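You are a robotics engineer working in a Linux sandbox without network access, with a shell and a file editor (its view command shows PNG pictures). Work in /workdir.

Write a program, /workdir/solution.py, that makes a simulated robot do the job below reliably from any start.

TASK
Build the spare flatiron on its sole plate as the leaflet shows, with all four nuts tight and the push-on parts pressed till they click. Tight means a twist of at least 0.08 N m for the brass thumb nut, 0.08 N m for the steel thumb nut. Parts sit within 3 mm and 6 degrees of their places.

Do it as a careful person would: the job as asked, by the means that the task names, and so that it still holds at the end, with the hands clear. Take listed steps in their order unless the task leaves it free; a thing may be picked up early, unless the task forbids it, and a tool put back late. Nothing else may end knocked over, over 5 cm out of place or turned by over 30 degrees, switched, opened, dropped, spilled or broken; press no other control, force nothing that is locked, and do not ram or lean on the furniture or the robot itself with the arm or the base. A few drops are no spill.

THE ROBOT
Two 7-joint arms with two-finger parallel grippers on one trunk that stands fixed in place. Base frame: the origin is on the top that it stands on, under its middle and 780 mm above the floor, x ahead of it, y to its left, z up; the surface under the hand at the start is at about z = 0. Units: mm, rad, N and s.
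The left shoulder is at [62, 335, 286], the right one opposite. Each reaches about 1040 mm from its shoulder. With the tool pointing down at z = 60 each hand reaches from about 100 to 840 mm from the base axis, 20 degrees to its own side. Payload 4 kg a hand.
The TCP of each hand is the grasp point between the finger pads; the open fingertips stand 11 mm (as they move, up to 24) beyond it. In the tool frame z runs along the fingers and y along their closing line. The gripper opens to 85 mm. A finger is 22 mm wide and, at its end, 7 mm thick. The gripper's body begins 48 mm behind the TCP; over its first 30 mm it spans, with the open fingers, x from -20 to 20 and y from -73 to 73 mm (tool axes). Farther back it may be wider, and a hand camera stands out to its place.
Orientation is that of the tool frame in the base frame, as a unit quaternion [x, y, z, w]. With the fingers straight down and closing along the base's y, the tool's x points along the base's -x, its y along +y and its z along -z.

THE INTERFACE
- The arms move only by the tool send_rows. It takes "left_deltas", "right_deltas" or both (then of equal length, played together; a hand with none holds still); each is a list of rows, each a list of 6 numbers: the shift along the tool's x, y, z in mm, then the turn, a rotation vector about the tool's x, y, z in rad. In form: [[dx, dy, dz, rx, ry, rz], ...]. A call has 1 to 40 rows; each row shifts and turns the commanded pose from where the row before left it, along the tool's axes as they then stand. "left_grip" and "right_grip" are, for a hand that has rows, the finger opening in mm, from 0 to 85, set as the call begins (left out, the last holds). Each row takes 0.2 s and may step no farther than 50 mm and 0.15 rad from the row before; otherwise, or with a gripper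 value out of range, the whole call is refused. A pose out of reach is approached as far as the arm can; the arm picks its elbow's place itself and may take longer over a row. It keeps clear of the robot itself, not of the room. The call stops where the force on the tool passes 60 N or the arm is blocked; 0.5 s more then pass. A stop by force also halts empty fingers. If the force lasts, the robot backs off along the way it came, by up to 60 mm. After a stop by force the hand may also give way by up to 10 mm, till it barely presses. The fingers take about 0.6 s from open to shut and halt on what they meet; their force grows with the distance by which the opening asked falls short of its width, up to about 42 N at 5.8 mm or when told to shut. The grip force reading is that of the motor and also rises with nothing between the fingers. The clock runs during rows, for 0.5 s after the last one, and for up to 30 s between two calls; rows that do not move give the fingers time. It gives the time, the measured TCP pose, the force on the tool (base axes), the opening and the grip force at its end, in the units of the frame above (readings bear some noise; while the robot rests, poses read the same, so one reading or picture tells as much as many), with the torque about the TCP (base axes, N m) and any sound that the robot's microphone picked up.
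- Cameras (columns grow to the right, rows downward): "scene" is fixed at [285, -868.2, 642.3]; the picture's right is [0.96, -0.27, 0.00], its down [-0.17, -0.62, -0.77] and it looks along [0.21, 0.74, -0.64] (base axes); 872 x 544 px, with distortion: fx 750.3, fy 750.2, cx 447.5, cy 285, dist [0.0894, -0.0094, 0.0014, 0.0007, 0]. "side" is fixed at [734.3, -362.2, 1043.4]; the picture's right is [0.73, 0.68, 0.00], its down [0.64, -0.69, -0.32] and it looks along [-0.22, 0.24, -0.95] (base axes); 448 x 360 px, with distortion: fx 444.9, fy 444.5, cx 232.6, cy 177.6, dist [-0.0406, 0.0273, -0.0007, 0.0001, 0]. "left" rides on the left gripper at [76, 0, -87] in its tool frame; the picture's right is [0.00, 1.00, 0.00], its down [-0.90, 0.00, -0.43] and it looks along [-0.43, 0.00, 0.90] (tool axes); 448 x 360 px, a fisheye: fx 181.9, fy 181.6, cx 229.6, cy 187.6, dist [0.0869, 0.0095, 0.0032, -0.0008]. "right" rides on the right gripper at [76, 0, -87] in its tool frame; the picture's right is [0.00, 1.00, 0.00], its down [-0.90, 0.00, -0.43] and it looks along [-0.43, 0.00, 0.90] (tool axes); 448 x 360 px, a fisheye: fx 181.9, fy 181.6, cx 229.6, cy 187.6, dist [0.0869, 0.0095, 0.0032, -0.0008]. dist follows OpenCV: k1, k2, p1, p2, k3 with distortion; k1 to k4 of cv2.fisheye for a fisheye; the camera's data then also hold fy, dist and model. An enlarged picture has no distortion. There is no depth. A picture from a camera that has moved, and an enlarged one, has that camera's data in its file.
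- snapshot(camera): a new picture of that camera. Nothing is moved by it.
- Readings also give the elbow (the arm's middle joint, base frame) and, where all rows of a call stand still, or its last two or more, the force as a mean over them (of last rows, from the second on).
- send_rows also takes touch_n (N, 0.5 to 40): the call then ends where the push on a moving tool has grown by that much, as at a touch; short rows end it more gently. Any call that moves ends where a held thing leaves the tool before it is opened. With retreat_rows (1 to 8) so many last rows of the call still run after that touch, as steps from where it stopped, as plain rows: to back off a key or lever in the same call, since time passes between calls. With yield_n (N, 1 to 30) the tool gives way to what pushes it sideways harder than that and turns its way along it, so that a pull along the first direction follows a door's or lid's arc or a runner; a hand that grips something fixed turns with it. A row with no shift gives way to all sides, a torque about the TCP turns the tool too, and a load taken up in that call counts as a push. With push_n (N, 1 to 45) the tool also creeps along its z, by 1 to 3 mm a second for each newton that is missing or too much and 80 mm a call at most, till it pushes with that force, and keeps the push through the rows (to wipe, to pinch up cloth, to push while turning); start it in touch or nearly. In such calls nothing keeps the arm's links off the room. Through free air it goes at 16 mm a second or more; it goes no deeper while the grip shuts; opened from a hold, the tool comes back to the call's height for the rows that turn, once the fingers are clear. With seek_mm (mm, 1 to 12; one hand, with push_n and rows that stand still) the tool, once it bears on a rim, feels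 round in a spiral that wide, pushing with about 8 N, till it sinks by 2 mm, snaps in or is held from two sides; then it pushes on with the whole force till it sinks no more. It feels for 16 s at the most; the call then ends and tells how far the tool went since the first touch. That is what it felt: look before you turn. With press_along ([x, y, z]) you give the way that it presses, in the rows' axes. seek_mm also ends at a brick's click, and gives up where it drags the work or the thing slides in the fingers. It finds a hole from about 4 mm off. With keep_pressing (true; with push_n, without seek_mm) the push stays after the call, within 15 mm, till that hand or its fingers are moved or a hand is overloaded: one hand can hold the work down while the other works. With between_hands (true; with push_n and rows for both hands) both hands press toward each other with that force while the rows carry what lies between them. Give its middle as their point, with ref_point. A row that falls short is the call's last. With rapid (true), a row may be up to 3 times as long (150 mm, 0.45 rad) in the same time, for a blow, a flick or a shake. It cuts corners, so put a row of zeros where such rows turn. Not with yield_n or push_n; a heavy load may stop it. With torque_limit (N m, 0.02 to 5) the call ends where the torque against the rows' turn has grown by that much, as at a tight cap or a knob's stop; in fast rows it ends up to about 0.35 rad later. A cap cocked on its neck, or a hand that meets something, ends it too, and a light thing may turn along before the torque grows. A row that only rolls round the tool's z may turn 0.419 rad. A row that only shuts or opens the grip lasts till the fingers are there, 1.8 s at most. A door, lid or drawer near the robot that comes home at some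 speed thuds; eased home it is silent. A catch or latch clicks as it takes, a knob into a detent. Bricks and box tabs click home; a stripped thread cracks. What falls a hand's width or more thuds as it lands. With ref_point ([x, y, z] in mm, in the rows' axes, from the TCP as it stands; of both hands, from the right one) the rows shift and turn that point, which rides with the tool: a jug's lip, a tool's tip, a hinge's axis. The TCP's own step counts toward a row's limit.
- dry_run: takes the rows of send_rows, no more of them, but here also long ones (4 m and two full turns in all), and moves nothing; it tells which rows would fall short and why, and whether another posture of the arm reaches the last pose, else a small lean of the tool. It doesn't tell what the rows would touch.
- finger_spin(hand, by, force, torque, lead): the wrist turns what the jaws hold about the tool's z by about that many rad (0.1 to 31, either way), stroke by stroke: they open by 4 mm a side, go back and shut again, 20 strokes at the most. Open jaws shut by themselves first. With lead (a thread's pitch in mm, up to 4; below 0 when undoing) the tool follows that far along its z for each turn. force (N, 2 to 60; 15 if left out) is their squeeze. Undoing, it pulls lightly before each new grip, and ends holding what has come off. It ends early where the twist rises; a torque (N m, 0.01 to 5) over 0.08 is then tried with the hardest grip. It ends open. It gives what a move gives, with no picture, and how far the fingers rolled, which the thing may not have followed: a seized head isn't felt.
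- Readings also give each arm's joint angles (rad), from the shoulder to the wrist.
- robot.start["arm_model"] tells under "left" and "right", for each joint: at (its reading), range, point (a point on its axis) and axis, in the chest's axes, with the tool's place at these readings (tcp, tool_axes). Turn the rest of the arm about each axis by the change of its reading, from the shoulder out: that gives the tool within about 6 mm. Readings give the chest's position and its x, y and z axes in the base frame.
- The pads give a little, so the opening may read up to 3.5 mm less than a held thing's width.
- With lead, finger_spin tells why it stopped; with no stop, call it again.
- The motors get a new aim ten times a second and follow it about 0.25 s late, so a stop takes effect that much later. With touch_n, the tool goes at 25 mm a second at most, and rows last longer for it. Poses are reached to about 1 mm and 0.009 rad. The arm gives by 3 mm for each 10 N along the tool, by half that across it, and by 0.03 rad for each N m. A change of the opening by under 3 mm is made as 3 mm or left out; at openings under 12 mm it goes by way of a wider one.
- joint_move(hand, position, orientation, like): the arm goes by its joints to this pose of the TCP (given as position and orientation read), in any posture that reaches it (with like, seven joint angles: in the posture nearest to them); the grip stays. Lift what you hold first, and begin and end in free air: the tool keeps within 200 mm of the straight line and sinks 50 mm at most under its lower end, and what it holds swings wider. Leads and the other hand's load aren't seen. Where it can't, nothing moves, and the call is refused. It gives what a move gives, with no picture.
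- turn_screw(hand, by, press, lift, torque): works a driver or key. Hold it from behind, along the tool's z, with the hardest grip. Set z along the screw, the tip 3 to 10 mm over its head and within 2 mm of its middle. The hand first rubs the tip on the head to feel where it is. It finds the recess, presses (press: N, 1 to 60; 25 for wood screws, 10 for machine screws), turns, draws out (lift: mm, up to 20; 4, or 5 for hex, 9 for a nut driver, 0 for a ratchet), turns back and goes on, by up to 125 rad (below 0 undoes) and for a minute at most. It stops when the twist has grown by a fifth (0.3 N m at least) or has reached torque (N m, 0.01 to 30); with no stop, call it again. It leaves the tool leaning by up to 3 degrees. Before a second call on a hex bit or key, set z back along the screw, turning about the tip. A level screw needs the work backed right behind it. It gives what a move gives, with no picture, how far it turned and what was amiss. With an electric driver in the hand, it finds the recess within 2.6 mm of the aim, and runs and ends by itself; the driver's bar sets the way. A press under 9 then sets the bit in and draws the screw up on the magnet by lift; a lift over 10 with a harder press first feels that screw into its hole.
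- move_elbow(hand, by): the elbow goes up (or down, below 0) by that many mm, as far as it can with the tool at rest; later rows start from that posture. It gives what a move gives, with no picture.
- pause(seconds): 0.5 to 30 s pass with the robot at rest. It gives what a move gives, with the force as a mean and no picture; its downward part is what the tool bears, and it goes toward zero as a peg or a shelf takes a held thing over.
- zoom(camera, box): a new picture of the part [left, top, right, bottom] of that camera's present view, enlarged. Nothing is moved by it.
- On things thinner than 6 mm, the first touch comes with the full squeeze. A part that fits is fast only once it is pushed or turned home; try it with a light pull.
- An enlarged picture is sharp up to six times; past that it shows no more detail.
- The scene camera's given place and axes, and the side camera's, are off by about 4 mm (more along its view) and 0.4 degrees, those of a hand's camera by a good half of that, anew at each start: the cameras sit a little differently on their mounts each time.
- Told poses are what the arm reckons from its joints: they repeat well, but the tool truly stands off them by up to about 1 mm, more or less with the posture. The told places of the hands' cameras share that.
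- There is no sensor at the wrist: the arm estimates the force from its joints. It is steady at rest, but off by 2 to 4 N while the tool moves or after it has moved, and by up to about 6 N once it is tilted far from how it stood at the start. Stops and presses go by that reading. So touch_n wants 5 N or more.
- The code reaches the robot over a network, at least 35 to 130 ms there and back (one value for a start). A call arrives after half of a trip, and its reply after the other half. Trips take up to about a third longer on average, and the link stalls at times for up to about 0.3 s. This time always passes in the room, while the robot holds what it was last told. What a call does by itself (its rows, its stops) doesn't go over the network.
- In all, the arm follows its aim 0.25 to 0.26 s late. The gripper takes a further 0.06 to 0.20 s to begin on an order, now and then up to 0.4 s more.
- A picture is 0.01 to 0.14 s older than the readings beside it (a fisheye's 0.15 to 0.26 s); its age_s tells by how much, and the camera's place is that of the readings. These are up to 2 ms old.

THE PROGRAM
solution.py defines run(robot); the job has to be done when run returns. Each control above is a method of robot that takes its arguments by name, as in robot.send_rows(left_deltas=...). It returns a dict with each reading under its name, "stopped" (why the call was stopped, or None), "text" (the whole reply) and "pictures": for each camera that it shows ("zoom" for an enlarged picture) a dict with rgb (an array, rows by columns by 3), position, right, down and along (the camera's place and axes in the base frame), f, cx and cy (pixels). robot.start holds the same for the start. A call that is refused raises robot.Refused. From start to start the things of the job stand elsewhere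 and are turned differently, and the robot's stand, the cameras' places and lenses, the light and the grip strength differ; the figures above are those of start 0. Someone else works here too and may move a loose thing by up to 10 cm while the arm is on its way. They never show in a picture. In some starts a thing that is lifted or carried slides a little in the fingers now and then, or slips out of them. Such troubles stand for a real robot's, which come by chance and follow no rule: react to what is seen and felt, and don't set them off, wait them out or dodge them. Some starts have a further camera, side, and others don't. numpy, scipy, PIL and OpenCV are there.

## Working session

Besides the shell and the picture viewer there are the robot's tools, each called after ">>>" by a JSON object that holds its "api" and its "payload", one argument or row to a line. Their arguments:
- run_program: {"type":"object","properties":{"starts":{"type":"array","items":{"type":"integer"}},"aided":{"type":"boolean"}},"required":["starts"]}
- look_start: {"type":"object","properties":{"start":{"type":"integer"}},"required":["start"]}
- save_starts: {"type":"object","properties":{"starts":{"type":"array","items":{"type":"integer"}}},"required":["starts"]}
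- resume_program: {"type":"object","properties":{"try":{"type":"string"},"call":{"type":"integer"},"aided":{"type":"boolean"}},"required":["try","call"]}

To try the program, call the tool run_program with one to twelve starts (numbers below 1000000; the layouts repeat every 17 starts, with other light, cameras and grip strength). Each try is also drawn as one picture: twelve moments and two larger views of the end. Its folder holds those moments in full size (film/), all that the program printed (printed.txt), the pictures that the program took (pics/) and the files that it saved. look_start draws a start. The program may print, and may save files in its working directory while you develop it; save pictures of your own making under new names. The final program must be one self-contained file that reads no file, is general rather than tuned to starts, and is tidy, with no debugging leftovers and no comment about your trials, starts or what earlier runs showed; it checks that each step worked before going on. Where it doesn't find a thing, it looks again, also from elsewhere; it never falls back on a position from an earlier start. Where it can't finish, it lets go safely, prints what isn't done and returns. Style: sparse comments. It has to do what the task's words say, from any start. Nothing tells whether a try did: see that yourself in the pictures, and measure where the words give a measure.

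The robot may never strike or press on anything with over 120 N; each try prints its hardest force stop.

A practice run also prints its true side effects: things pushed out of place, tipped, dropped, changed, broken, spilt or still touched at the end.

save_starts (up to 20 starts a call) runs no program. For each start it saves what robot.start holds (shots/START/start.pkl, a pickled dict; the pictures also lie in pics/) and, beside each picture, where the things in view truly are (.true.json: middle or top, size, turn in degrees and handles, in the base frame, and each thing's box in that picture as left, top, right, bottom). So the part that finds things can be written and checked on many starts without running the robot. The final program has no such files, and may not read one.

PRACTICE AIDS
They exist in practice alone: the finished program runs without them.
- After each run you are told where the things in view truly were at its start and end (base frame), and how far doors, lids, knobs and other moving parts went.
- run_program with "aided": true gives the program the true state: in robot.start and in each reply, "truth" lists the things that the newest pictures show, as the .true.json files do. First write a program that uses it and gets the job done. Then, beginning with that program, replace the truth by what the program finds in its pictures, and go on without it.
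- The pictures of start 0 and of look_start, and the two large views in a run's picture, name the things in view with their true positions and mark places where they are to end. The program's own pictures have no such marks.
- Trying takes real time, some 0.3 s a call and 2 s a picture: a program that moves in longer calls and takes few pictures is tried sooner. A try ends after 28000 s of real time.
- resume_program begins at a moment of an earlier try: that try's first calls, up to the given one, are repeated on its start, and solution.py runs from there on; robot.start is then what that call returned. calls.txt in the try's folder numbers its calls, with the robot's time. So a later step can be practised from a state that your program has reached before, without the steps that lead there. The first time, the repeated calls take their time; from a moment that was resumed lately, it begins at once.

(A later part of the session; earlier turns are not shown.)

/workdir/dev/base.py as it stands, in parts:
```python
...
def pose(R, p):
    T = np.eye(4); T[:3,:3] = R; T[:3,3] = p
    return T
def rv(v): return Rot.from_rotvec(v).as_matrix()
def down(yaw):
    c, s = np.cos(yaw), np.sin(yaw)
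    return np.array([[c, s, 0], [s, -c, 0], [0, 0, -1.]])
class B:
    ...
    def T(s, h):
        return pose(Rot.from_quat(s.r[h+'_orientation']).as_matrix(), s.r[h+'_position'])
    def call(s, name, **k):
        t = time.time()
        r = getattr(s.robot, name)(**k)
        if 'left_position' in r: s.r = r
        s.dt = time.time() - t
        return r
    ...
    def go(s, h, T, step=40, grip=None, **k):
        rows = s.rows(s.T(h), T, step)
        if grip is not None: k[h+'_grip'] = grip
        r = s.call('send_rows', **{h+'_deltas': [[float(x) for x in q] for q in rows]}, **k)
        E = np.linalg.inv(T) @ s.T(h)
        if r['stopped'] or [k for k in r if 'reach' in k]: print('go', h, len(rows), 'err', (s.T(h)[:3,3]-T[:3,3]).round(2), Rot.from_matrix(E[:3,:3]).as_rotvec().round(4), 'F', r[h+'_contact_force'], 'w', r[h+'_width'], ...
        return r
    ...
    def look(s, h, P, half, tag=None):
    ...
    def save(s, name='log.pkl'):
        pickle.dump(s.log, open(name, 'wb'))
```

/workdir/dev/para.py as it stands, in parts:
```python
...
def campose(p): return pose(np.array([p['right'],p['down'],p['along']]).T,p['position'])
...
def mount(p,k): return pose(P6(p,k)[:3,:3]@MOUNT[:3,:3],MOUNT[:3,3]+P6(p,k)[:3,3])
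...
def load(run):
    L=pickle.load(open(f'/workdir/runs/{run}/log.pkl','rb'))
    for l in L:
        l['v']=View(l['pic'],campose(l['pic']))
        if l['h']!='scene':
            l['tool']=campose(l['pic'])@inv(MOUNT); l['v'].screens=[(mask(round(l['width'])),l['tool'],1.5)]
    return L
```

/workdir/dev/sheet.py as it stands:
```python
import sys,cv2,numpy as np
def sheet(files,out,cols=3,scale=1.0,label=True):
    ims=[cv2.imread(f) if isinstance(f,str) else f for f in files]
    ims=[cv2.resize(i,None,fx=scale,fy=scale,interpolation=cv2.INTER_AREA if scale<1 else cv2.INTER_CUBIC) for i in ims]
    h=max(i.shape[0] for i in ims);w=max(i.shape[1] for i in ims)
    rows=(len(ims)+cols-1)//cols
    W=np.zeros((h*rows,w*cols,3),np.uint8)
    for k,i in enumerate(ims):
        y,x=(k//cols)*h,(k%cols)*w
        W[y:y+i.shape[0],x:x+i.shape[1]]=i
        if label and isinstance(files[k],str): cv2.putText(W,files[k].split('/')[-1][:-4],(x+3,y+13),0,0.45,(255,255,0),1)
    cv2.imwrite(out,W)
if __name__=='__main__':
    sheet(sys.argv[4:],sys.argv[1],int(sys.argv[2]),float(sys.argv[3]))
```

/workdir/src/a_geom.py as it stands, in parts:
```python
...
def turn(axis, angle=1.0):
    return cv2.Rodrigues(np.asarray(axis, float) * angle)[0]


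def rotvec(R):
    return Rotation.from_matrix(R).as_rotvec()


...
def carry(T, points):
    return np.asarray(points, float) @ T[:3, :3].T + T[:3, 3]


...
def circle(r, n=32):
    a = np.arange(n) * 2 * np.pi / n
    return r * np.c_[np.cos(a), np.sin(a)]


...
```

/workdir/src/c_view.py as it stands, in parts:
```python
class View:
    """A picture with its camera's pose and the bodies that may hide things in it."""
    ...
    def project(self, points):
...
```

View /workdir/pics/s2.png

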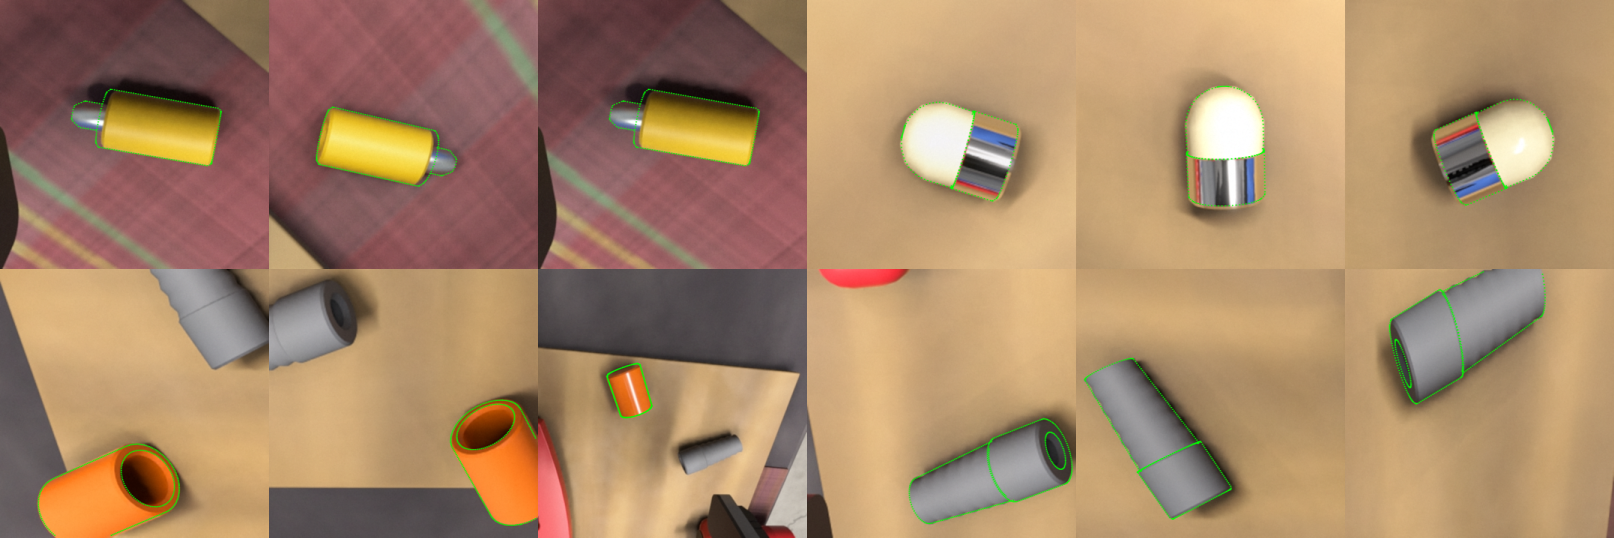

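```bash
cd /workdir
cat > dev/e5.py <<'EOF'

def run(robot):
    b = B(robot); h='right'
    out=open('out.txt','w')
    def P(*a): print(*a,file=out,flush=True)
    P(robot.start['arm_model']['right'])
    def jm(h,T,like):
        t=b.r['time_s']
        r=b.call('joint_move',hand=h,position=[float(x) for x in T[:3,3]],orientation=[float(x) for x in Rot.from_matrix(T[:3,:3]).as_quat()],like=like)
        P('jm',h,r[h+'_position'],r[h+'_joint angles'],round(r['time_s']-t,1),round(b.dt,1)); return r
    jm('left',pose(down(1.0),[350,450,330]),[0,0.3,0,1.5,0,1.2,0])
    r=jm(h,pose(down(0.3),[520,-170,120]),[0,0.6,0,1.5,0,1.0,1.3]); P(r['text'])
    for rows in ([[0,0,50,0,0,0]],[[500,0,0,0,0,0]],[[0,0,0,0,0,3.5]],[[0,0,0,0,0,-3.5]]):
        r=b.call('dry_run',right_deltas=rows); P({k:v for k,v in r.items() if k!='truth'},b.dt)
    def step(row,n=1,**k):
        t=b.r['time_s']; r=b.call('send_rows',right_deltas=[[float(x) for x in row]]*n,**k)
        P(row,n,k,r[h+'_position'],r[h+'_orientation'],r[h+'_contact_force'],r['stopped'],round(r['time_s']-t,1),round(b.dt,1)); return r
    def wait(s=.5):
        r=b.call('pause',seconds=s); P('  pause',r[h+'_position'],r[h+'_orientation'],r[h+'_contact_force'],round(b.dt,1))
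    wait(); wait()
    for d in (.3,.3,.3,-.3,-.3,-.3,1,-1): step([0,d,0,0,0,0]); wait()
    step([0,0,0,0,0,0]);step([0,0,0,0,0,0],right_grip=0); wait()
    for k in range(2):
        step([0,0,0,0,.004,0]); wait()
    step([0,0,0,0,-.008,0]); wait()
    b.go(h,pose(down(0.3),[520,-170,45])); wait()
    r=step([0,0,2,0,0,0],10,touch_n=6); P(r['text']); wait()
    step([0,0,0,0,0,0]); wait()
    r=step([0,0,0,0,0,0],10,push_n=20); P(r['text']); wait()
    r=step([0,0,0,0,0,0],10,push_n=45); wait()
    step([0,0,-5,0,0,0]); wait();step([0,0,-5,0,0,0]); wait();step([0,0,-5,0,0,0]); wait();step([0,0,-5,0,0,0]); wait()
    for tilt in (0,45,-40):
        R=down(0.3)@rv([0,np.radians(tilt),0])
        b.go(h,pose(R,[520,-170,70]),grip=12); b.go(h,pose(R,[520,-170,40])); wait()
        d=R.T@[0,0,-1.]
        P('tilt',tilt,'x axis',R[:,0],b.r['right_width'])
        step(list(np.round(d,3))+[0,0,0],16,touch_n=6); wait(); step(list(np.round(-20*d,2))+[0,0,0])
    # the left camera looks at the right gripper
    jm(h,pose(down(0),[520,-120,170]),[0,0.6,0,1.5,0,1.0,1.3])
    for yaw in (0,np.pi/2):
      for grip in (85,16):
        b.go(h,pose(down(yaw),[520,-120,170]),grip=grip)
        R=np.array([[0,0,1],[-1,0,0],[0,-1,0.]]).T@rv([0,-.1,0])
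        if (yaw,grip)==(0,85): jm('left',pose(R,[520,170,190]),None or [0,0.3,0,1.5,0,1.2,0])
        wait(1)
        b.look('left',[520,-120,250],140,tag=b.T(h))
        b.look('left',[520,-120,190],65,tag=b.T(h))
    b.save()
EOF
cat dev/base.py dev/e5.py > solution.py
```

```text
(no output)
```

>>> {"api": "run_program", "payload": {
  "starts": [0]
}}

```text
start 0: the program ran to its end; ended at 114 s after 87 calls; force stops 0; side effects: iron is still touched; picture: runs/008_start0/film.png
truly, at the start (base frame, mm): beige heating element middle [244.0, -152.0, 18.0], turned 45.0 degrees; black pressure plate middle [304.0, -212.0, 20.0], turned 45.0 degrees; white ceramic spacer middle [337.0, -335.0, 13.0], turned 78.0 degrees; blue thermostat middle [603.0, -173.0, 18.0], turned -135.0 degrees; brown terminal block middle [228.0, -281.0, 19.0], turned 79.0 degrees; shiny iron cover middle [618.0, 200.0, 29.0], turned 45.0 degrees; red iron deck middle [677.0, 125.0, 21.0], turned 45.0 degrees; brass thumb nut middle [342.0, -425.0, 7.0], turned -43.0 degrees; brass thumb nut middle [473.0, -131.0, 14.0], turned -100.0 degrees; yellow spindle middle [264.0, -375.0, 6.0], turned 78.0 degrees; green thermal fuse middle [525.0, -243.0, 16.0], turned -163.0 degrees; steel thumb nut middle [392.0, -366.0, 15.0], turned 103.0 degrees; steel thumb nut middle [452.0, -254.0, 15.0], turned 120.0 degrees; black temperature knob middle [408.0, -141.0, 15.0], turned -61.0 degrees; red iron handle middle [749.0, -26.0, 22.0], turned -129.0 degrees; small pilot bulb middle [616.0, 16.0, 15.0], turned -102.0 degrees
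truly, at the end (base frame, mm): beige heating element middle [244.0, -152.0, 18.0], turned 45.0 degrees; black pressure plate middle [305.0, -212.0, 20.0], turned 45.0 degrees; white ceramic spacer middle [337.0, -335.0, 13.0], turned 78.0 degrees; blue thermostat middle [603.0, -173.0, 18.0], turned -135.0 degrees; brown terminal block middle [228.0, -281.0, 19.0], turned 79.0 degrees; shiny iron cover middle [618.0, 200.0, 29.0], turned 45.0 degrees; red iron deck middle [677.0, 125.0, 21.0], turned 45.0 degrees; brass thumb nut middle [342.0, -425.0, 7.0], turned -43.0 degrees; brass thumb nut middle [473.0, -131.0, 14.0], turned -100.0 degrees; yellow spindle middle [264.0, -375.0, 6.0], turned 78.0 degrees; green thermal fuse middle [526.0, -243.0, 16.0], turned -163.0 degrees; steel thumb nut middle [393.0, -366.0, 15.0], turned 103.0 degrees; steel thumb nut middle [452.0, -254.0, 15.0], turned 120.0 degrees; black temperature knob middle [408.0, -141.0, 15.0], turned -61.0 degrees; red iron handle middle [749.0, -26.0, 22.0], turned -129.0 degrees; small pilot bulb middle [615.0, 14.0, 15.0], turned -113.0 degrees
```

```bash
cd /workdir && cat runs/008_start0/printed.txt | cut -c1-400; cut -c1-1500 runs/008_start0/out.txt
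```

```text
{'at': [2.0909, -0.53198, 1.28509, 1.73817, 0.50859, 1.56853, 2.29476], 'range': [[-3.05433, 3.05433], [-2.19911, 2.19911], [-3.05433, 3.05433], [0.03491, 2.53073], [-3.05433, 3.05433], [-2.04204, 2.04204], [-3.05433, 3.05433]], 'point': [[60.0, -330.0, -128.3], [64.7, -327.3, 0.0], [123.2, -416.7, 181.3], [172.1, -505.7, 365.8], [305.4, -345.4, 368.3], [375.2, -265.7, 368.0], [375.1, -265.7, 200.6]], 'axis': [[0.0, 0.0, 1.0], [-0.8678, -0.497, 0.0], [-0.2521, 0.4401, -0.8618], [-0.6555, 0.5775, 0.4866], [-0.6599, -0.7513, 0.0027], [-0.7513, 0.6599, -0.0003], [0.0001, 0.0006, 1.0]], 'slides': [False, False, False, False, False, False, False], 'tcp': [375.1, -265.7, 58.5], 'tool_axes': [[-1.0, -0.0033, 0.0001], [-0.0033, 1.0, -0.0006], [-0.0001, -0.0006, -1.0]]}
jm left [349.9, 449.7, 329.9] [-0.11, 0.009, 0.291, 1.778, -0.002, 1.356, -0.597] 9.6 8.9
jm right [520.3, -169.8, 119.5] [0.796, 0.712, 0.756, 1.656, -0.56, 1.004, 0.449] 6.0 6.6
time_s: 15.6
left_position: [350.1, 449.6, 329.9]
left_orientation: [0.878, 0.479, 0.0, -0.001]
left_contact_force: [0.0, -1.3, -0.5]
left_wrist_torque: [0.29, -0.03, -0.03]
left_width: 85.1
left_finger_force: 0.1
left_joint angles: [-0.11, 0.009, 0.29, 1.777, -0.002, 1.356, -0.597]
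left_elbow: [65.0, 335.9, 707.0]
right_position: [520.3, -169.8, 119.5]
right_orientation: [0.989, 0.15, -0.001, 0.0]
right_contact_force: [0.6, 1.0, -1.0]
right_wrist_torque: [-0.36, 0.27, 0.14]
right_width: 85.1
right_finger_force: 0.0
right_joint angles: [0.796, 0.712, 0.756, 1.656, -0.56, 1.004, 0.449]
right_elbow: [259.9, -135.9, 601.1]
chest position: [-0.1, -0.1, 285.9]
chest axes: [[1.0, 0.0, 0.0], [0.0, 1.0, 0.0], [0.0, 0.0, 1.0]]
{'stopped': None, 'text': 'every row is in reach', 'every row is in reach': '', 'pictures': {}} 0.5392379760742188
{'stopped': None, 'text': 'right hand would fall short: row 1 (row 1: joint 4 at its end (1 is at the shoulder); short by 265.0 mm and 0.0 rad; no clear posture reaches the last pose from here)', 'right hand would fall short': 'row 1 (row 1: joint 4 at its end (1 is at the shoulder); short by 265.0 mm and 0.0 rad; no clear posture reaches the last pose from here)', 'pictures': {}} 0.279970645904541
{'stopped': None, 'text': 'every row is in reach', 'every row is in reach': '', 'pictures': {}} 0.1323239803314209
{'stopped': None, 'text': 'every row is in reach', 'every row is in reach': '', 'pictures': {}} 0.14023804664611816
  pause [520.2, -169.7, 120.0] [0.989, 0.15, 0.0, 0.0] [0.6, 1.3, -1.2] 1.0
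  pause [520.2, -169.7, 119.9] [0.989, 0.15, -0.001, 0.0] [0.5, 1.4, -1.0] 1.0
[0, 0.3, 0, 0, 0, 0] 1 {} [520.2, -169.7, 120.0] [0.989, 0.15, -0.001, 0.0] [0.6, 1.4, -0.9] None 0.8 0.7
  pause [520.2, -169.7, 120.0] [0.989, 0.15, -0.001, 0.0] [0.3, 1.4, -1.1] 0.9
[0, 0.3, 0, 0, 0, 0] 1 {} [519.9, -170.8, 120.0] [0.989, 0.15, -0.001, 0.0] [0.7, 1.6, -1.5] None 0.8 0.7
  pause [519.8, -170.7, 120.0] [0.989, 0.15, -0.001, 0.0] [0.7, 1.4, -1.3] 0.9
[0, 0.3, 0, 0, 0, 0] 1 {} [519.8, -170.7, 120.0] [0.989, 0.15, -0.001, 0.0] [0.6, 1.1, -1.3] None 0.8 1.1
  pause [519.8, -170.7, 120.0] [0.989, 0.15, -0.001, 0.0] [0.7, 1.5, -1.4] 0.9
[0, -0.3, 0, 0, 0, 0] 1 {} [519.8, -170.7, 120.0] [0.989, 0.15, -0.001, 0.0] [0.7, 1.7, -1.6] None 0.7 0.8
  pause [519.8, -170.7, 120.0] [0.989, 0.15, -0.001, 0.0] [0.6, 1.4, -1.4] 1.1
[0, -0.3, 0, 0, 0, 0] 1 {} [519.8, -170.7, 120.0] [0.989, 0.15, -0.001, 0.0] [0.8, 1.6, -1.4] None 0.8 0.8
  pause [519.8, -170.7, 120.0] [0.989, 0.15, -0.001, 0.0] [0.7, 1.5, -1.6] 1.1
[0, -0.3, 0, 0, 0, 0] 1 {} [519.9, -169.7, 120.0] [0.989, 0.15, -0.001, 0.0] [0.4, 0.8, -1.3] None 0.8 1.2
  pause [519.9, -169.8, 120.0] [0.989, 0.15, -0.001, 0.0] [0.4, 0.9, -1.6] 0.9
[0, 1, 0, 0, 0, 0] 1 {} [519.9, -170.8, 120.1] [0.989, 0.15, -0.001, 0.0] [0.7, 1.2, -1.6] None 0.8 0.7
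  pause [519.8, -170.8, 120.1] [0.989, 0.15, -0.001, 0.0] [0.7, 1.4, -1.6] 0.9
[0, -1, 0, 0, 0, 0] 1 {} [520.0, -169.7, 119.7] [0.989, 0.15, -0.001, 0.0] [1.0, 1.0, -2.0] None 0.7 0.7
  pause [520.0, -169.8, 119.6] [0.989, 0.15, -0.001, 0.0] [0.9, 0.9, -2.1] 0.9
[0, 0, 0, 0, 0, 0] 1 {} [520.0, -169.8, 119.7] [0.989, 0.15, -0.001, 0.0] [0.9, 0.8, -1.9] None 0.8 1.1
[0, 0, 0, 0, 0, 0] 1 {'right_grip': 0} [520.0, -169.8, 119.6] [0.989, 0.15, -0.001, 0.0] [0.8, 1.2, -2.0] None 1.5 1.7
  pause [520.0, -169.8, 119.6] [0.989, 0.15, -0.001, 0.0] [0.8, 0.9, -2.1] 1.2
[0, 0, 0, 0, 0.004, 0] 1 {} [520.0, -169.8, 119.6] [0.989, 0.15, -0.001, 0.0] [1.1, 1.1, -2.0] None 0.8 0.9
  pause [520.0, -169.8, 119.6] [0.989, 0.15, -0.001, 0.0] [1.1, 0.9, -2.1] 1.1
[0, 0, 0, 0, 0.004, 0] 1 {} [519.8, -169.7, 119.7] [0.989, 0.15, 0.005, -0.003] [0.9, 1.1, -1.3] None 0.8 1.3
  pause [519.8, -169.9, 119.6] [0.989, 0.15, 0.005, -0.002] [0.9, 1.1, -1.5] 1.1
[0, 0, 0, 0, -0.008, 0] 1 {} [520.0, -170.0, 119.5] [0.989, 0.15, -0.001, 0.0] [1.0, 1.8, -1.8] None 0.8 0.9
  pause [520.0, -169.8, 119.6] [0.989, 0.15, -0.001, 0.0] [1.1, 1.9, -1.7] 1.3
  pause [519.8, -170.6, 45.4] [0.989, 0.15, -0.001, 0.0] [-0.1, 2.3, -2.1] 1.1
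[0, 0, 2, 0, 0, 0] 10 {'touch_n': 6} [520.1, -170.8, 33.1] [0.989, 0.15, -0.001, 0.001] [0.6, 1.0, -1.2] stopped in row 9 (right hand): the force on the tool changed by as much as was asked; the commanded pose now lies on the row's line, as far along as the tool got 2.5 5.5
time_s: 46.0
left_position: [350.0, 449.7, 329.9]
left_orientation: [0.878, 0.479, 0.0, -0.001]
left_contact_force: [0.4, -1.3, -0.8]
left_wrist_torque: [0.29, 0.02, -0.03]
left_width: 85.1
left_finger_force: 0.0
left_joint angles: [-0.11, 0.009, 0.29, 1.777, -0.002, 1.356, -0.597]
left_elbow: [65.0, 335.9, 707.0]
right_position: [520.1, -170.8, 33.1]
right_orientation: [0.989, 0.15, -0.001, 0.001]
right_contact_force: [0.6, 1.0, -1.2]
right_wrist_torque: [-0.39, 0.26, 0.03]
right_width: 0.0
right_finger_force: 32.3
right_joint angles: [0.737, 0.848, 0.654, 1.723, -0.677, 0.813, 0.541]
right_elbow: [299.8, -121.9, 561.2]
right joints allow a turn about the tool's z of: [4.014, -4.014]
chest position: [-0.1, -0.1, 285.9]
chest axes: [[1.0, 0.0, 0.0], [0.0, 1.0, 0.0], [0.0, 0.0, 1.0]]
stopped in row 9 (right hand): the force on the tool changed by as much as was asked; the commanded pose now lies on the row's line, as far along as the tool got
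  pause [520.0, -170.3, 33.1] [0.989, 0.15, -0.001, 0.0] [0.4, 1.3, -1.4] 4.4
[0, 0, 0, 0, 0, 0] 1 {} [520.0, -170.3, 33.1] [0.989, 0.15, -0.001, 0.0] [0.4, 1.5, -1.9] None 0.8 3.6
  pause [520.0, -170.3, 33.1] [0.989, 0.15, -0.001, 0.0] [0.3, 1.5, -1.8] 4.6
[0, 0, 0, 0, 0, 0] 10 {'push_n': 20} [520.1, -170.3, 33.1] [0.989, 0.15, 0.0, -0.001] [-5.8, -0.5, 18.7] None 2.5 9.8
time_s: 51.4
left_position: [349.9, 449.7, 329.9]
left_orientation: [0.878, 0.479, 0.0, 0.0]
left_contact_force: [0.1, -1.2, -0.5]
left_mean force: [0.14, -1.13, -0.63]
left_wrist_torque: [0.28, -0.03, -0.03]
left_width: 85.1
left_finger_force: 0.1
left_joint angles: [-0.11, 0.009, 0.29, 1.777, -0.002, 1.356, -0.597]
left_elbow: [65.0, 335.9, 707.0]
right_position: [520.1, -170.3, 33.1]
right_orientation: [0.989, 0.15, 0.0, -0.001]
right_contact_force: [-5.8, -0.5, 18.7]
right_mean force: [-5.88, -0.54, 18.02]
right_wrist_torque: [-0.47, 0.42, 0.06]
right_width: 0.0
right_finger_force: 32.1
right_joint angles: [0.731, 0.846, 0.649, 1.723, -0.677, 0.812, 0.541]
right_elbow: [300.9, -123.1, 561.9]
right joints allow a turn about the tool's z of: [4.014, -4.014]
chest position: [-0.2, -0.1, 285.9]
chest axes: [[1.0, 0.0, 0.0003], [0.0, 1.0, -0.0001], [-0.0003, 0.0001, 1.0]]
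  pause [520.1, -170.3, 33.1] [0.989, 0.15, 0.0, -0.001] [-6.2, -0.6, 18.7] 3.7
[0, 0, 0, 0, 0, 0] 10 {'push_n': 45} [520.1, -170.4, 33.0] [0.989, 0.15, 0.0, -0.002] [-14.2, -3.0, 45.0] None 2.5 8.8
  pause [520.2, -170.3, 33.0] [0.989, 0.15, 0.0, -0.002] [-14.0, -3.0, 44.9] 4.0
[0, 0, -5, 0, 0, 0] 1 {} [519.5, -170.1, 32.7] [0.989, 0.15, 0.0, -0.003] [-13.9, -2.1, 37.2] None 0.8 3.1
  pause [519.5, -170.1, 32.7] [0.989, 0.15, 0.0, -0.003] [-13.3, -2.0, 36.4] 5.3
[0, 0, -5, 0, 0, 0] 1 {} [519.6, -170.1, 32.7] [0.989, 0.15, 0.0, -0.003] [-10.4, -1.0, 26.2] None 0.8 3.7
  pause [519.6, -170.1, 32.7] [0.989, 0.15, 0.0, -0.003] [-10.4, -1.0, 26.5] 4.7
[0, 0, -5, 0, 0, 0] 1 {} [519.6, -170.0, 32.8] [0.989, 0.15, -0.001, -0.002] [-7.2, -0.3, 16.3] None 0.8 3.2
  pause [519.6, -170.0, 32.8] [0.989, 0.15, -0.001, -0.002] [-7.5, -0.4, 16.5] 4.7
[0, 0, -5, 0, 0, 0] 1 {} [519.6, -170.0, 32.8] [0.989, 0.15, -0.001, -0.002] [-4.0, 0.5, 6.1] None 0.7 3.2
  pause [519.6, -170.0, 32.8] [0.989, 0.15, -0.001, -0.002] [-4.1, 0.7, 6.1] 4.7
  pause [520.0, -169.8, 40.0] [0.989, 0.149, -0.001, 0.001] [0.7, 0.9, -1.3] 1.2
tilt 0 x axis [0.95533649 0.29552021 0.        ] 12.0
[np.float64(0.0), np.float64(0.0), np.float64(1.0), 0, 0, 0] 16 {'touch_n': 6} [520.2, -169.8, 33.3] [0.989, 0.149, -0.001, 0.001] [-0.6, 0.7, -0.3] stopped in row 10 (right hand): the force on the tool changed by as much as was asked; the commanded pose now lies on the row's line, as far along as the tool got 2.6 4.6
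  pause [520.2, -169.8, 33.3] [0.989, 0.149, -0.001, 0.001] [-0.2, 0.8, -0.7] 4.1
[np.float64(-0.0), np.float64(-0.0), np.float64(-20.0), 0, 0, 0] 1 {} [520.2, -169.8, 53.7] [0.989, 0.149, -0.001, 0.0] [-0.6, 2.6, -2.0] None 0.8 1.9
  pause [519.7, -169.8, 39.6] [0.913, 0.14, 0.38, -0.057] [1.0, -0.1, -0.4] 0.9
tilt 45 x axis [0.67552491 0.20896434 0.70710678] 12.0
[np.float64(-0.707), np.float64(0.0), np.float64(0.707), 0, 0, 0] 16 {'touch_n': 6} [519.2, -169.7, 33.6] [0.913, 0.14, 0.379, -0.057] [0.2, -0.5, 0.0] stopped in row 11 (right hand): the force on the tool changed by as much as was asked; the commanded pose now lies on the row's line, as far along as the tool got 2.7 5.0
  pause [519.5, -169.6, 33.6] [0.913, 0.14, 0.38, -0.057] [1.0, -0.3, -0.1] 4.3
[np.float64(14.14), np.float64(-0.0), np.float64(-14.14), 0, 0, 0] 1 {} [518.4, -169.7, 53.4] [0.913, 0.14, 0.379, -0.057] [1.1, 1.5, -1.9] None 0.8 1.9
  pause [520.6, -169.2, 39.9] [0.929, 0.142, -0.339, 0.048] [-0.2, -0.6, -1.0] 1.0
tilt -40 x axis [ 0.73183021  0.22638161 -0.64278761] 12.0
[np.float64(0.643), np.float64(0.0), np.float64(0.766), 0, 0, 0] 16 {'touch_n': 6} [520.5, -169.9, 34.8] [0.929, 0.142, -0.339, 0.048] [0.0, 0.2, 0.3] stopped in row 10 (right hand): the force on the tool changed by as much as was asked; the commanded pose now lies on the row's line, as far along as the tool got 2.6 5.1
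  pause [520.5, -169.9, 34.8] [0.929, 0.142, -0.339, 0.048] [-0.1, 0.0, -0.2] 4.2
[np.float64(-12.86), np.float64(-0.0), np.float64(-15.32), 0, 0, 0] 1 {} [520.0, -169.3, 54.6] [0.929, 0.142, -0.338, 0.047] [-1.8, 0.7, -1.0] None 0.8 2.0
jm right [520.0, -119.6, 170.3] [0.906, 0.689, 0.822, 1.524, -0.532, 1.166, 0.017] 2.8 2.6
jm left [519.8, 170.4, 190.3] [-0.972, 1.616, -1.379, 1.688, 0.04, 0.841, 1.728] 7.5 9.3
  pause [519.8, -120.4, 169.8] [1.0, 0.001, 0.003, 0.001] [-0.4, 1.8, -1.1] 2.2
  pause [520.0, -120.2, 169.7] [1.0, -0.002, 0.0, 0.0] [-1.3, 3.7, -0.9] 1.8
  pause [520.6, -120.1, 169.7] [0.707, 0.707, -0.001, -0.001] [0.3, 0.1, -0.2] 2.2
  pause [519.2, -119.7, 170.8] [0.708, 0.707, -0.001, -0.001] [0.4, -0.3, -0.8] 1.9
```

View /workdir/runs/008_start0/film.png

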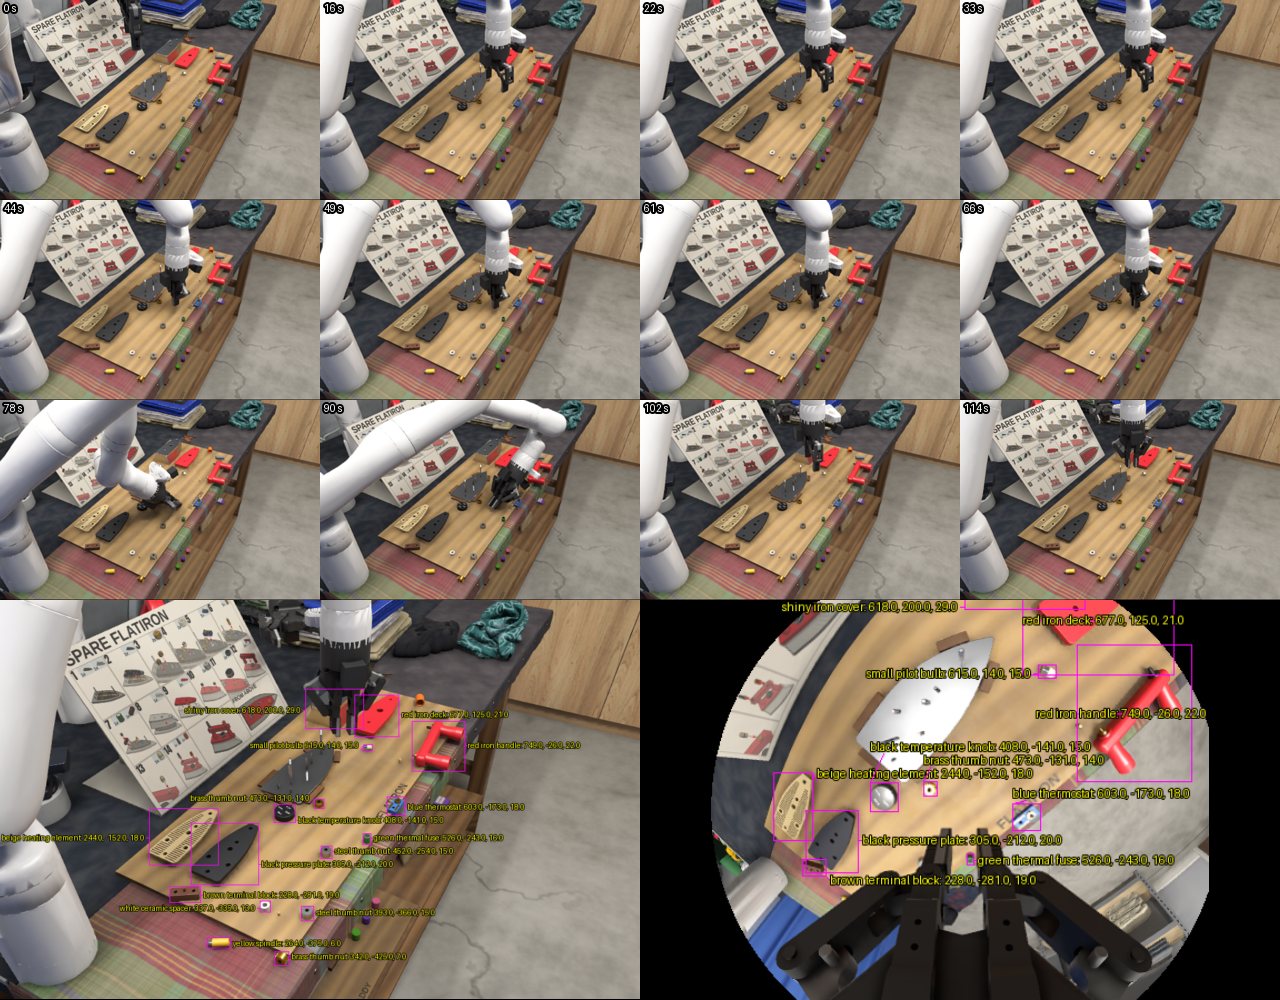

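```bash
cd /workdir
python3 - <<'EOF'
exec(open('/workdir/dev/para.py').read())
L=pickle.load(open('/workdir/runs/008_start0/log.pkl','rb')); cal=pickle.load(open('/workdir/dev/cal0.pkl','rb'))
ims=[]
for i,l in enumerate(L):
    if i in(2,): continue
    v=View(l['pic'],l['T']@mount(cal['left'],'')); T=l['tag']
    im=cv2.resize(v.rgb[...,::-1],None,fx=1.4,fy=1.4)
    side=abs(T[0,0])>.5
    g=20 if i%2==0 else 10
    for a in range(-120,121,g):
        for z in range(-220,41,g):
            u=v.project(carry(T,[a,0,z] if side else [0,a,z]))*1.4
            cv2.circle(im,(int(u[0]),int(u[1])),2 if a==0 or z==0 or z==-100 else 1,(0,255,0) if a and z else (0,0,255),-1)
    ims.append(im)
sheet([ims[k] for k in (0,2,3,4,5,6)],'/workdir/pics/s.png',3,1)
EOF
```

```text
(no output)
```

View /workdir/pics/s.png

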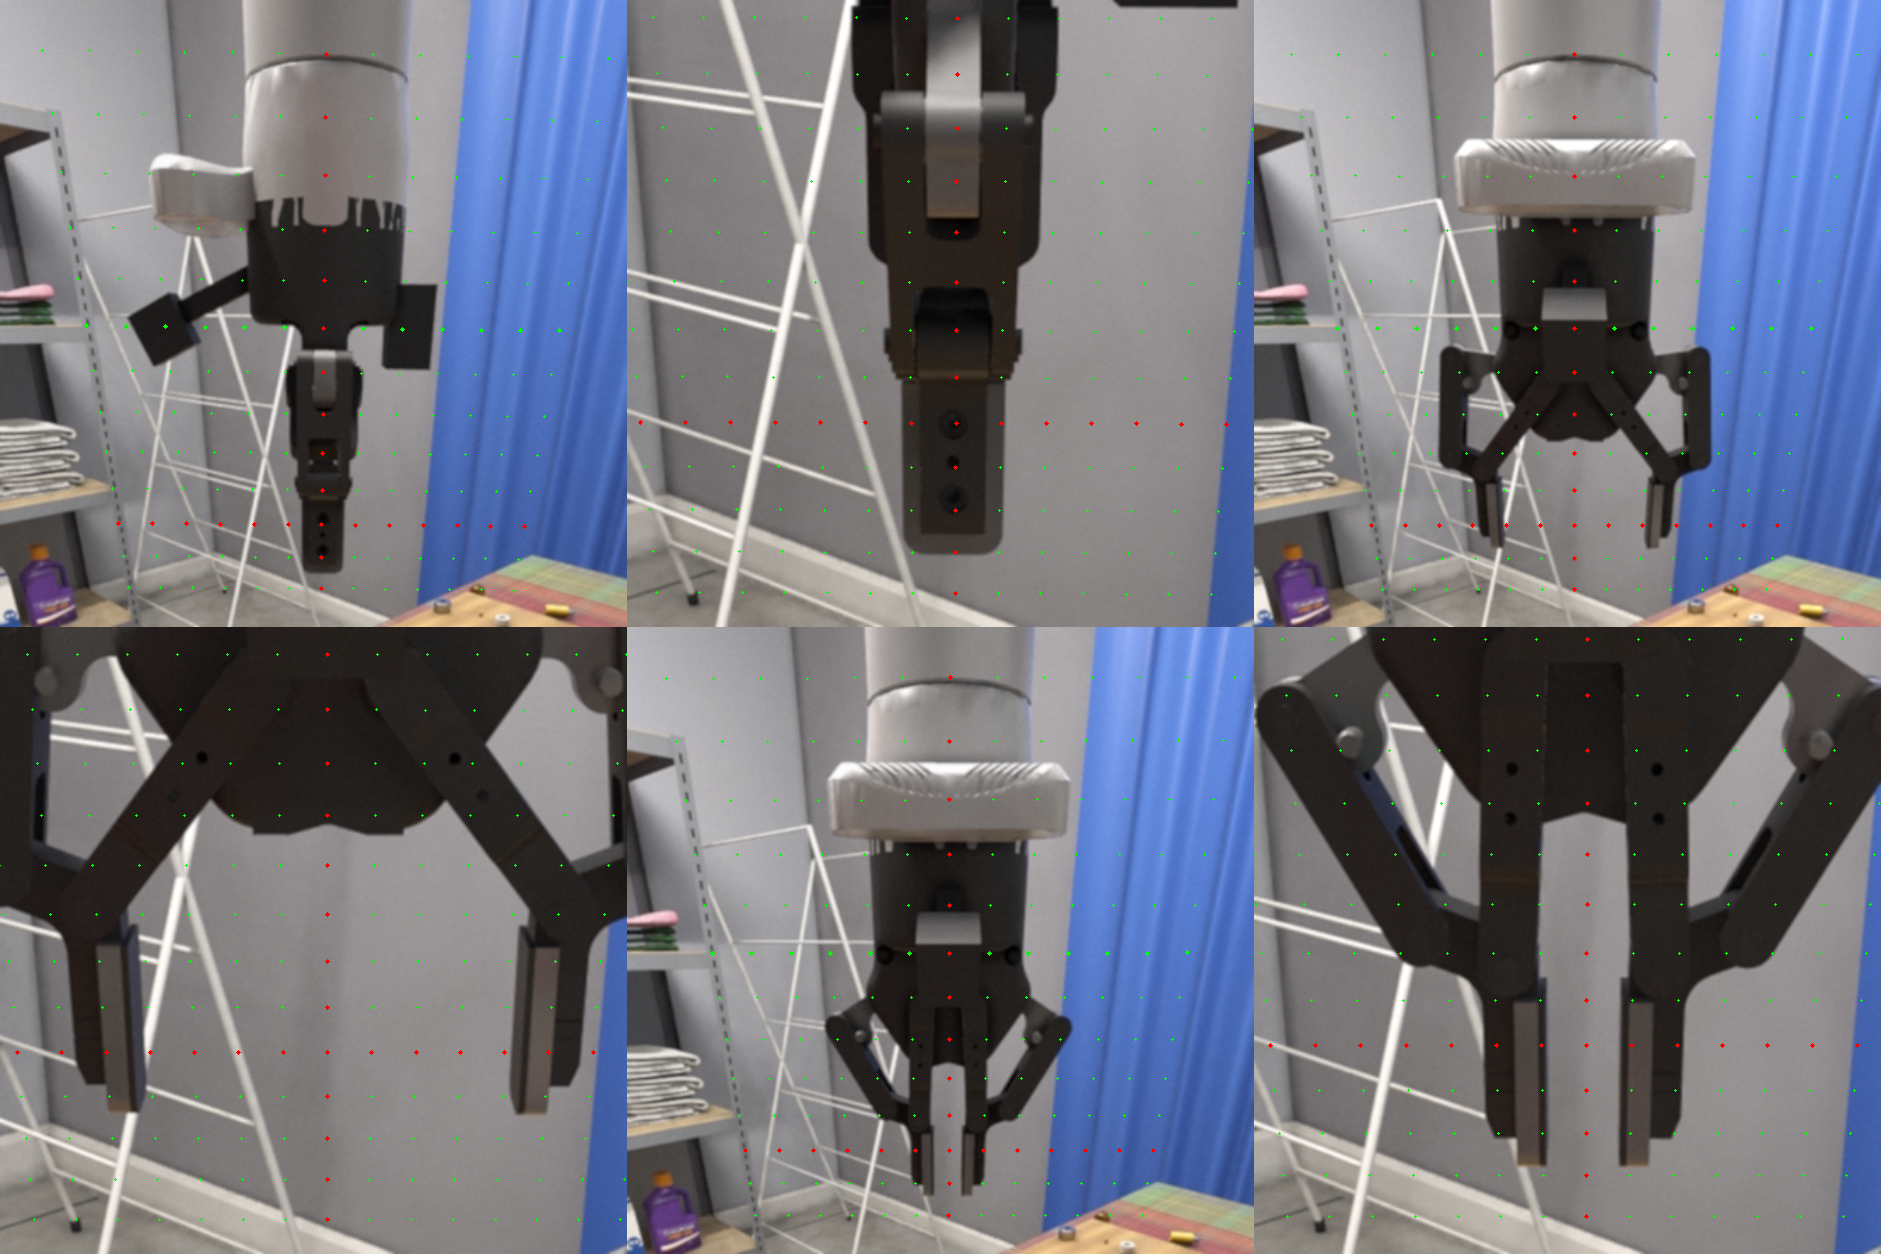

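```bash
cd /workdir
python3 - <<'EOF'
exec(open('/workdir/dev/para.py').read())
import json,glob
L=load('007_start0')
d=np.array([np.r_[rotvec(l['tool'][:3,:3]@l['T'][:3,:3].T)*1000,l['tool'][:3,3]-l['T'][:3,3]] for l in L if l['h']!='scene'])
print('cam-vs-reading mean',d.mean(0),'sd',d.std(0))
s=pickle.load(open('shots/0/start.pkl','rb')); p=s['pictures']['scene']; C=campose(p)
K=np.array([[p['f'],0,p['cx']],[0,p['fy'],p['cy']],[0,0,1]])
I=pose(turn(Z,rad(45)),(477,-25,0))
def g(uv,z):
    n=cv2.undistortPoints(np.array([[uv]],float),K,np.array(p['dist']))[0,0]; d=C[:3,:3]@[*n,1]
    return carry(inv(I),C[:3,3]+d*(z-C[2,3])/d[2])
for uv,z in (((158,371),9),((398,481),9),((620,149),9),((219,291),0),((392,147),0),((113,250),0),((380,429),9),((545,221),9)): print(uv,g(uv,z))
for n in range(17):
    s=pickle.load(open(f'shots/{n}/start.pkl','rb'))
    T={}
    for f in glob.glob(f'shots/{n}/pics/*.true.json'):
        t=json.load(open(f))
        for x in (t if isinstance(t,list) else t['things']): T[(x['name'],tuple(x['centre']))]=x
    o=np.array([-35,36,0]) if n in(2,8,12) else 0
    P=np.array([carry(inv(I),np.array(x['centre'])-o) for x in T.values()])
    print(n,len(T),s['chest position'],np.round(s['arm_model']['right']['point'][0]),'range',P.min(0)[:2].round(),P.max(0)[:2].round(),[(x['name'].split()[-1],x['tilt'],carry(inv(I),np.array(x['centre'])-o).round().tolist()) for x in T.values() if x['tilt']>3 and x['name'].split()[-1] not in('bulb','handle','spindle')])
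EOF
```

```text
cam-vs-reading mean [ 0.32  1.07  1.45 -0.65  0.5   0.12] sd [0.89 0.92 0.78 0.16 0.35 0.8 ]
(158, 371) [-368.88  125.21    9.  ]
(398, 481) [-362.2  -194.69    9.  ]
(620, 149) [ 376.11 -163.85    9.  ]
(219, 291) [-221.37  172.62    0.  ]
(392, 147) [209.53 180.49   0.  ]
(113, 250) [-225.72  359.89    0.  ]
(380, 429) [-316.46 -142.88    9.  ]
(545, 221) [ 124.5  -140.01    9.  ]
0 16 [-0.1, -0.1, 285.9] [  60. -330. -128.] range [-398. -194.] [259.  75.] [('nut', 90, [-378.0, -187.0, 7.0])]
1 16 [-0.0, -0.2, 285.9] [  60. -330. -128.] range [-347. -214.] [329.  75.] []
2 16 [0.1, -0.1, 285.8] [  60. -330. -128.] range [-356. -209.] [274.  75.] [('nut', 90, [-108.0, -209.0, 7.0]), ('nut', 90, [-191.0, -208.0, 8.0])]
3 16 [0.0, 0.1, 285.8] [  60. -330. -128.] range [-383. -211.] [259.  75.] []
4 16 [-0.0, 0.1, 285.8] [  60. -330. -128.] range [-364. -199.] [267.  75.] [('knob', 27, [-181.0, -199.0, 13.0])]
5 16 [-0.1, -0.3, 285.8] [  60. -330. -128.] range [-387. -206.] [259.  75.] [('block', 15, [-387.0, -6.0, 14.0])]
6 16 [-0.2, 0.1, 285.7] [  60. -330. -128.] range [-385. -211.] [259.  75.] [('thermostat', 20, [-380.0, 21.0, 15.0]), ('fuse', 90, [-177.0, -211.0, 6.0])]
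7 16 [0.1, 0.2, 286.0] [  60. -330. -128.] range [-389. -206.] [259.  75.] [('block', 90, [-389.0, -174.0, 8.0]), ('fuse', 90, [-18.0, -206.0, 6.0]), ('nut', 90, [-127.0, -203.0, 8.0])]
8 16 [0.1, 0.0, 285.9] [  60. -330. -128.] range [-388. -194.] [291.  75.] []
9 16 [0.1, 0.0, 285.8] [  60. -330. -128.] range [-379. -187.] [299.  75.] []
10 16 [0.1, 0.1, 285.7] [  60. -330. -128.] range [-380. -211.] [259.  75.] []
11 16 [0.0, 0.0, 285.8] [  60. -330. -128.] range [-379. -188.] [259.  75.] [('knob', 20, [-379.0, -171.0, 12.0])]
12 16 [0.1, 0.0, 285.8] [  60. -330. -128.] range [-366. -193.] [296.  75.] []
13 16 [-0.1, 0.1, 285.8] [  60. -330. -128.] range [-385. -212.] [284.  75.] [('nut', 90, [-342.0, -212.0, 8.0])]
14 16 [0.2, -0.1, 285.9] [  60. -330. -128.] range [-377. -214.] [259.  75.] [('nut', 90, [-377.0, -129.0, 7.0])]
15 16 [-0.0, -0.1, 285.8] [  60. -330. -128.] range [-380. -214.] [259.  75.] [('thermostat', 29, [-380.0, -108.0, 14.0]), ('nut', 90, [-35.0, -209.0, 8.0])]
16 16 [-0.1, -0.0, 285.7] [  60. -330. -128.] range [-390. -214.] [303.  75.] []
```

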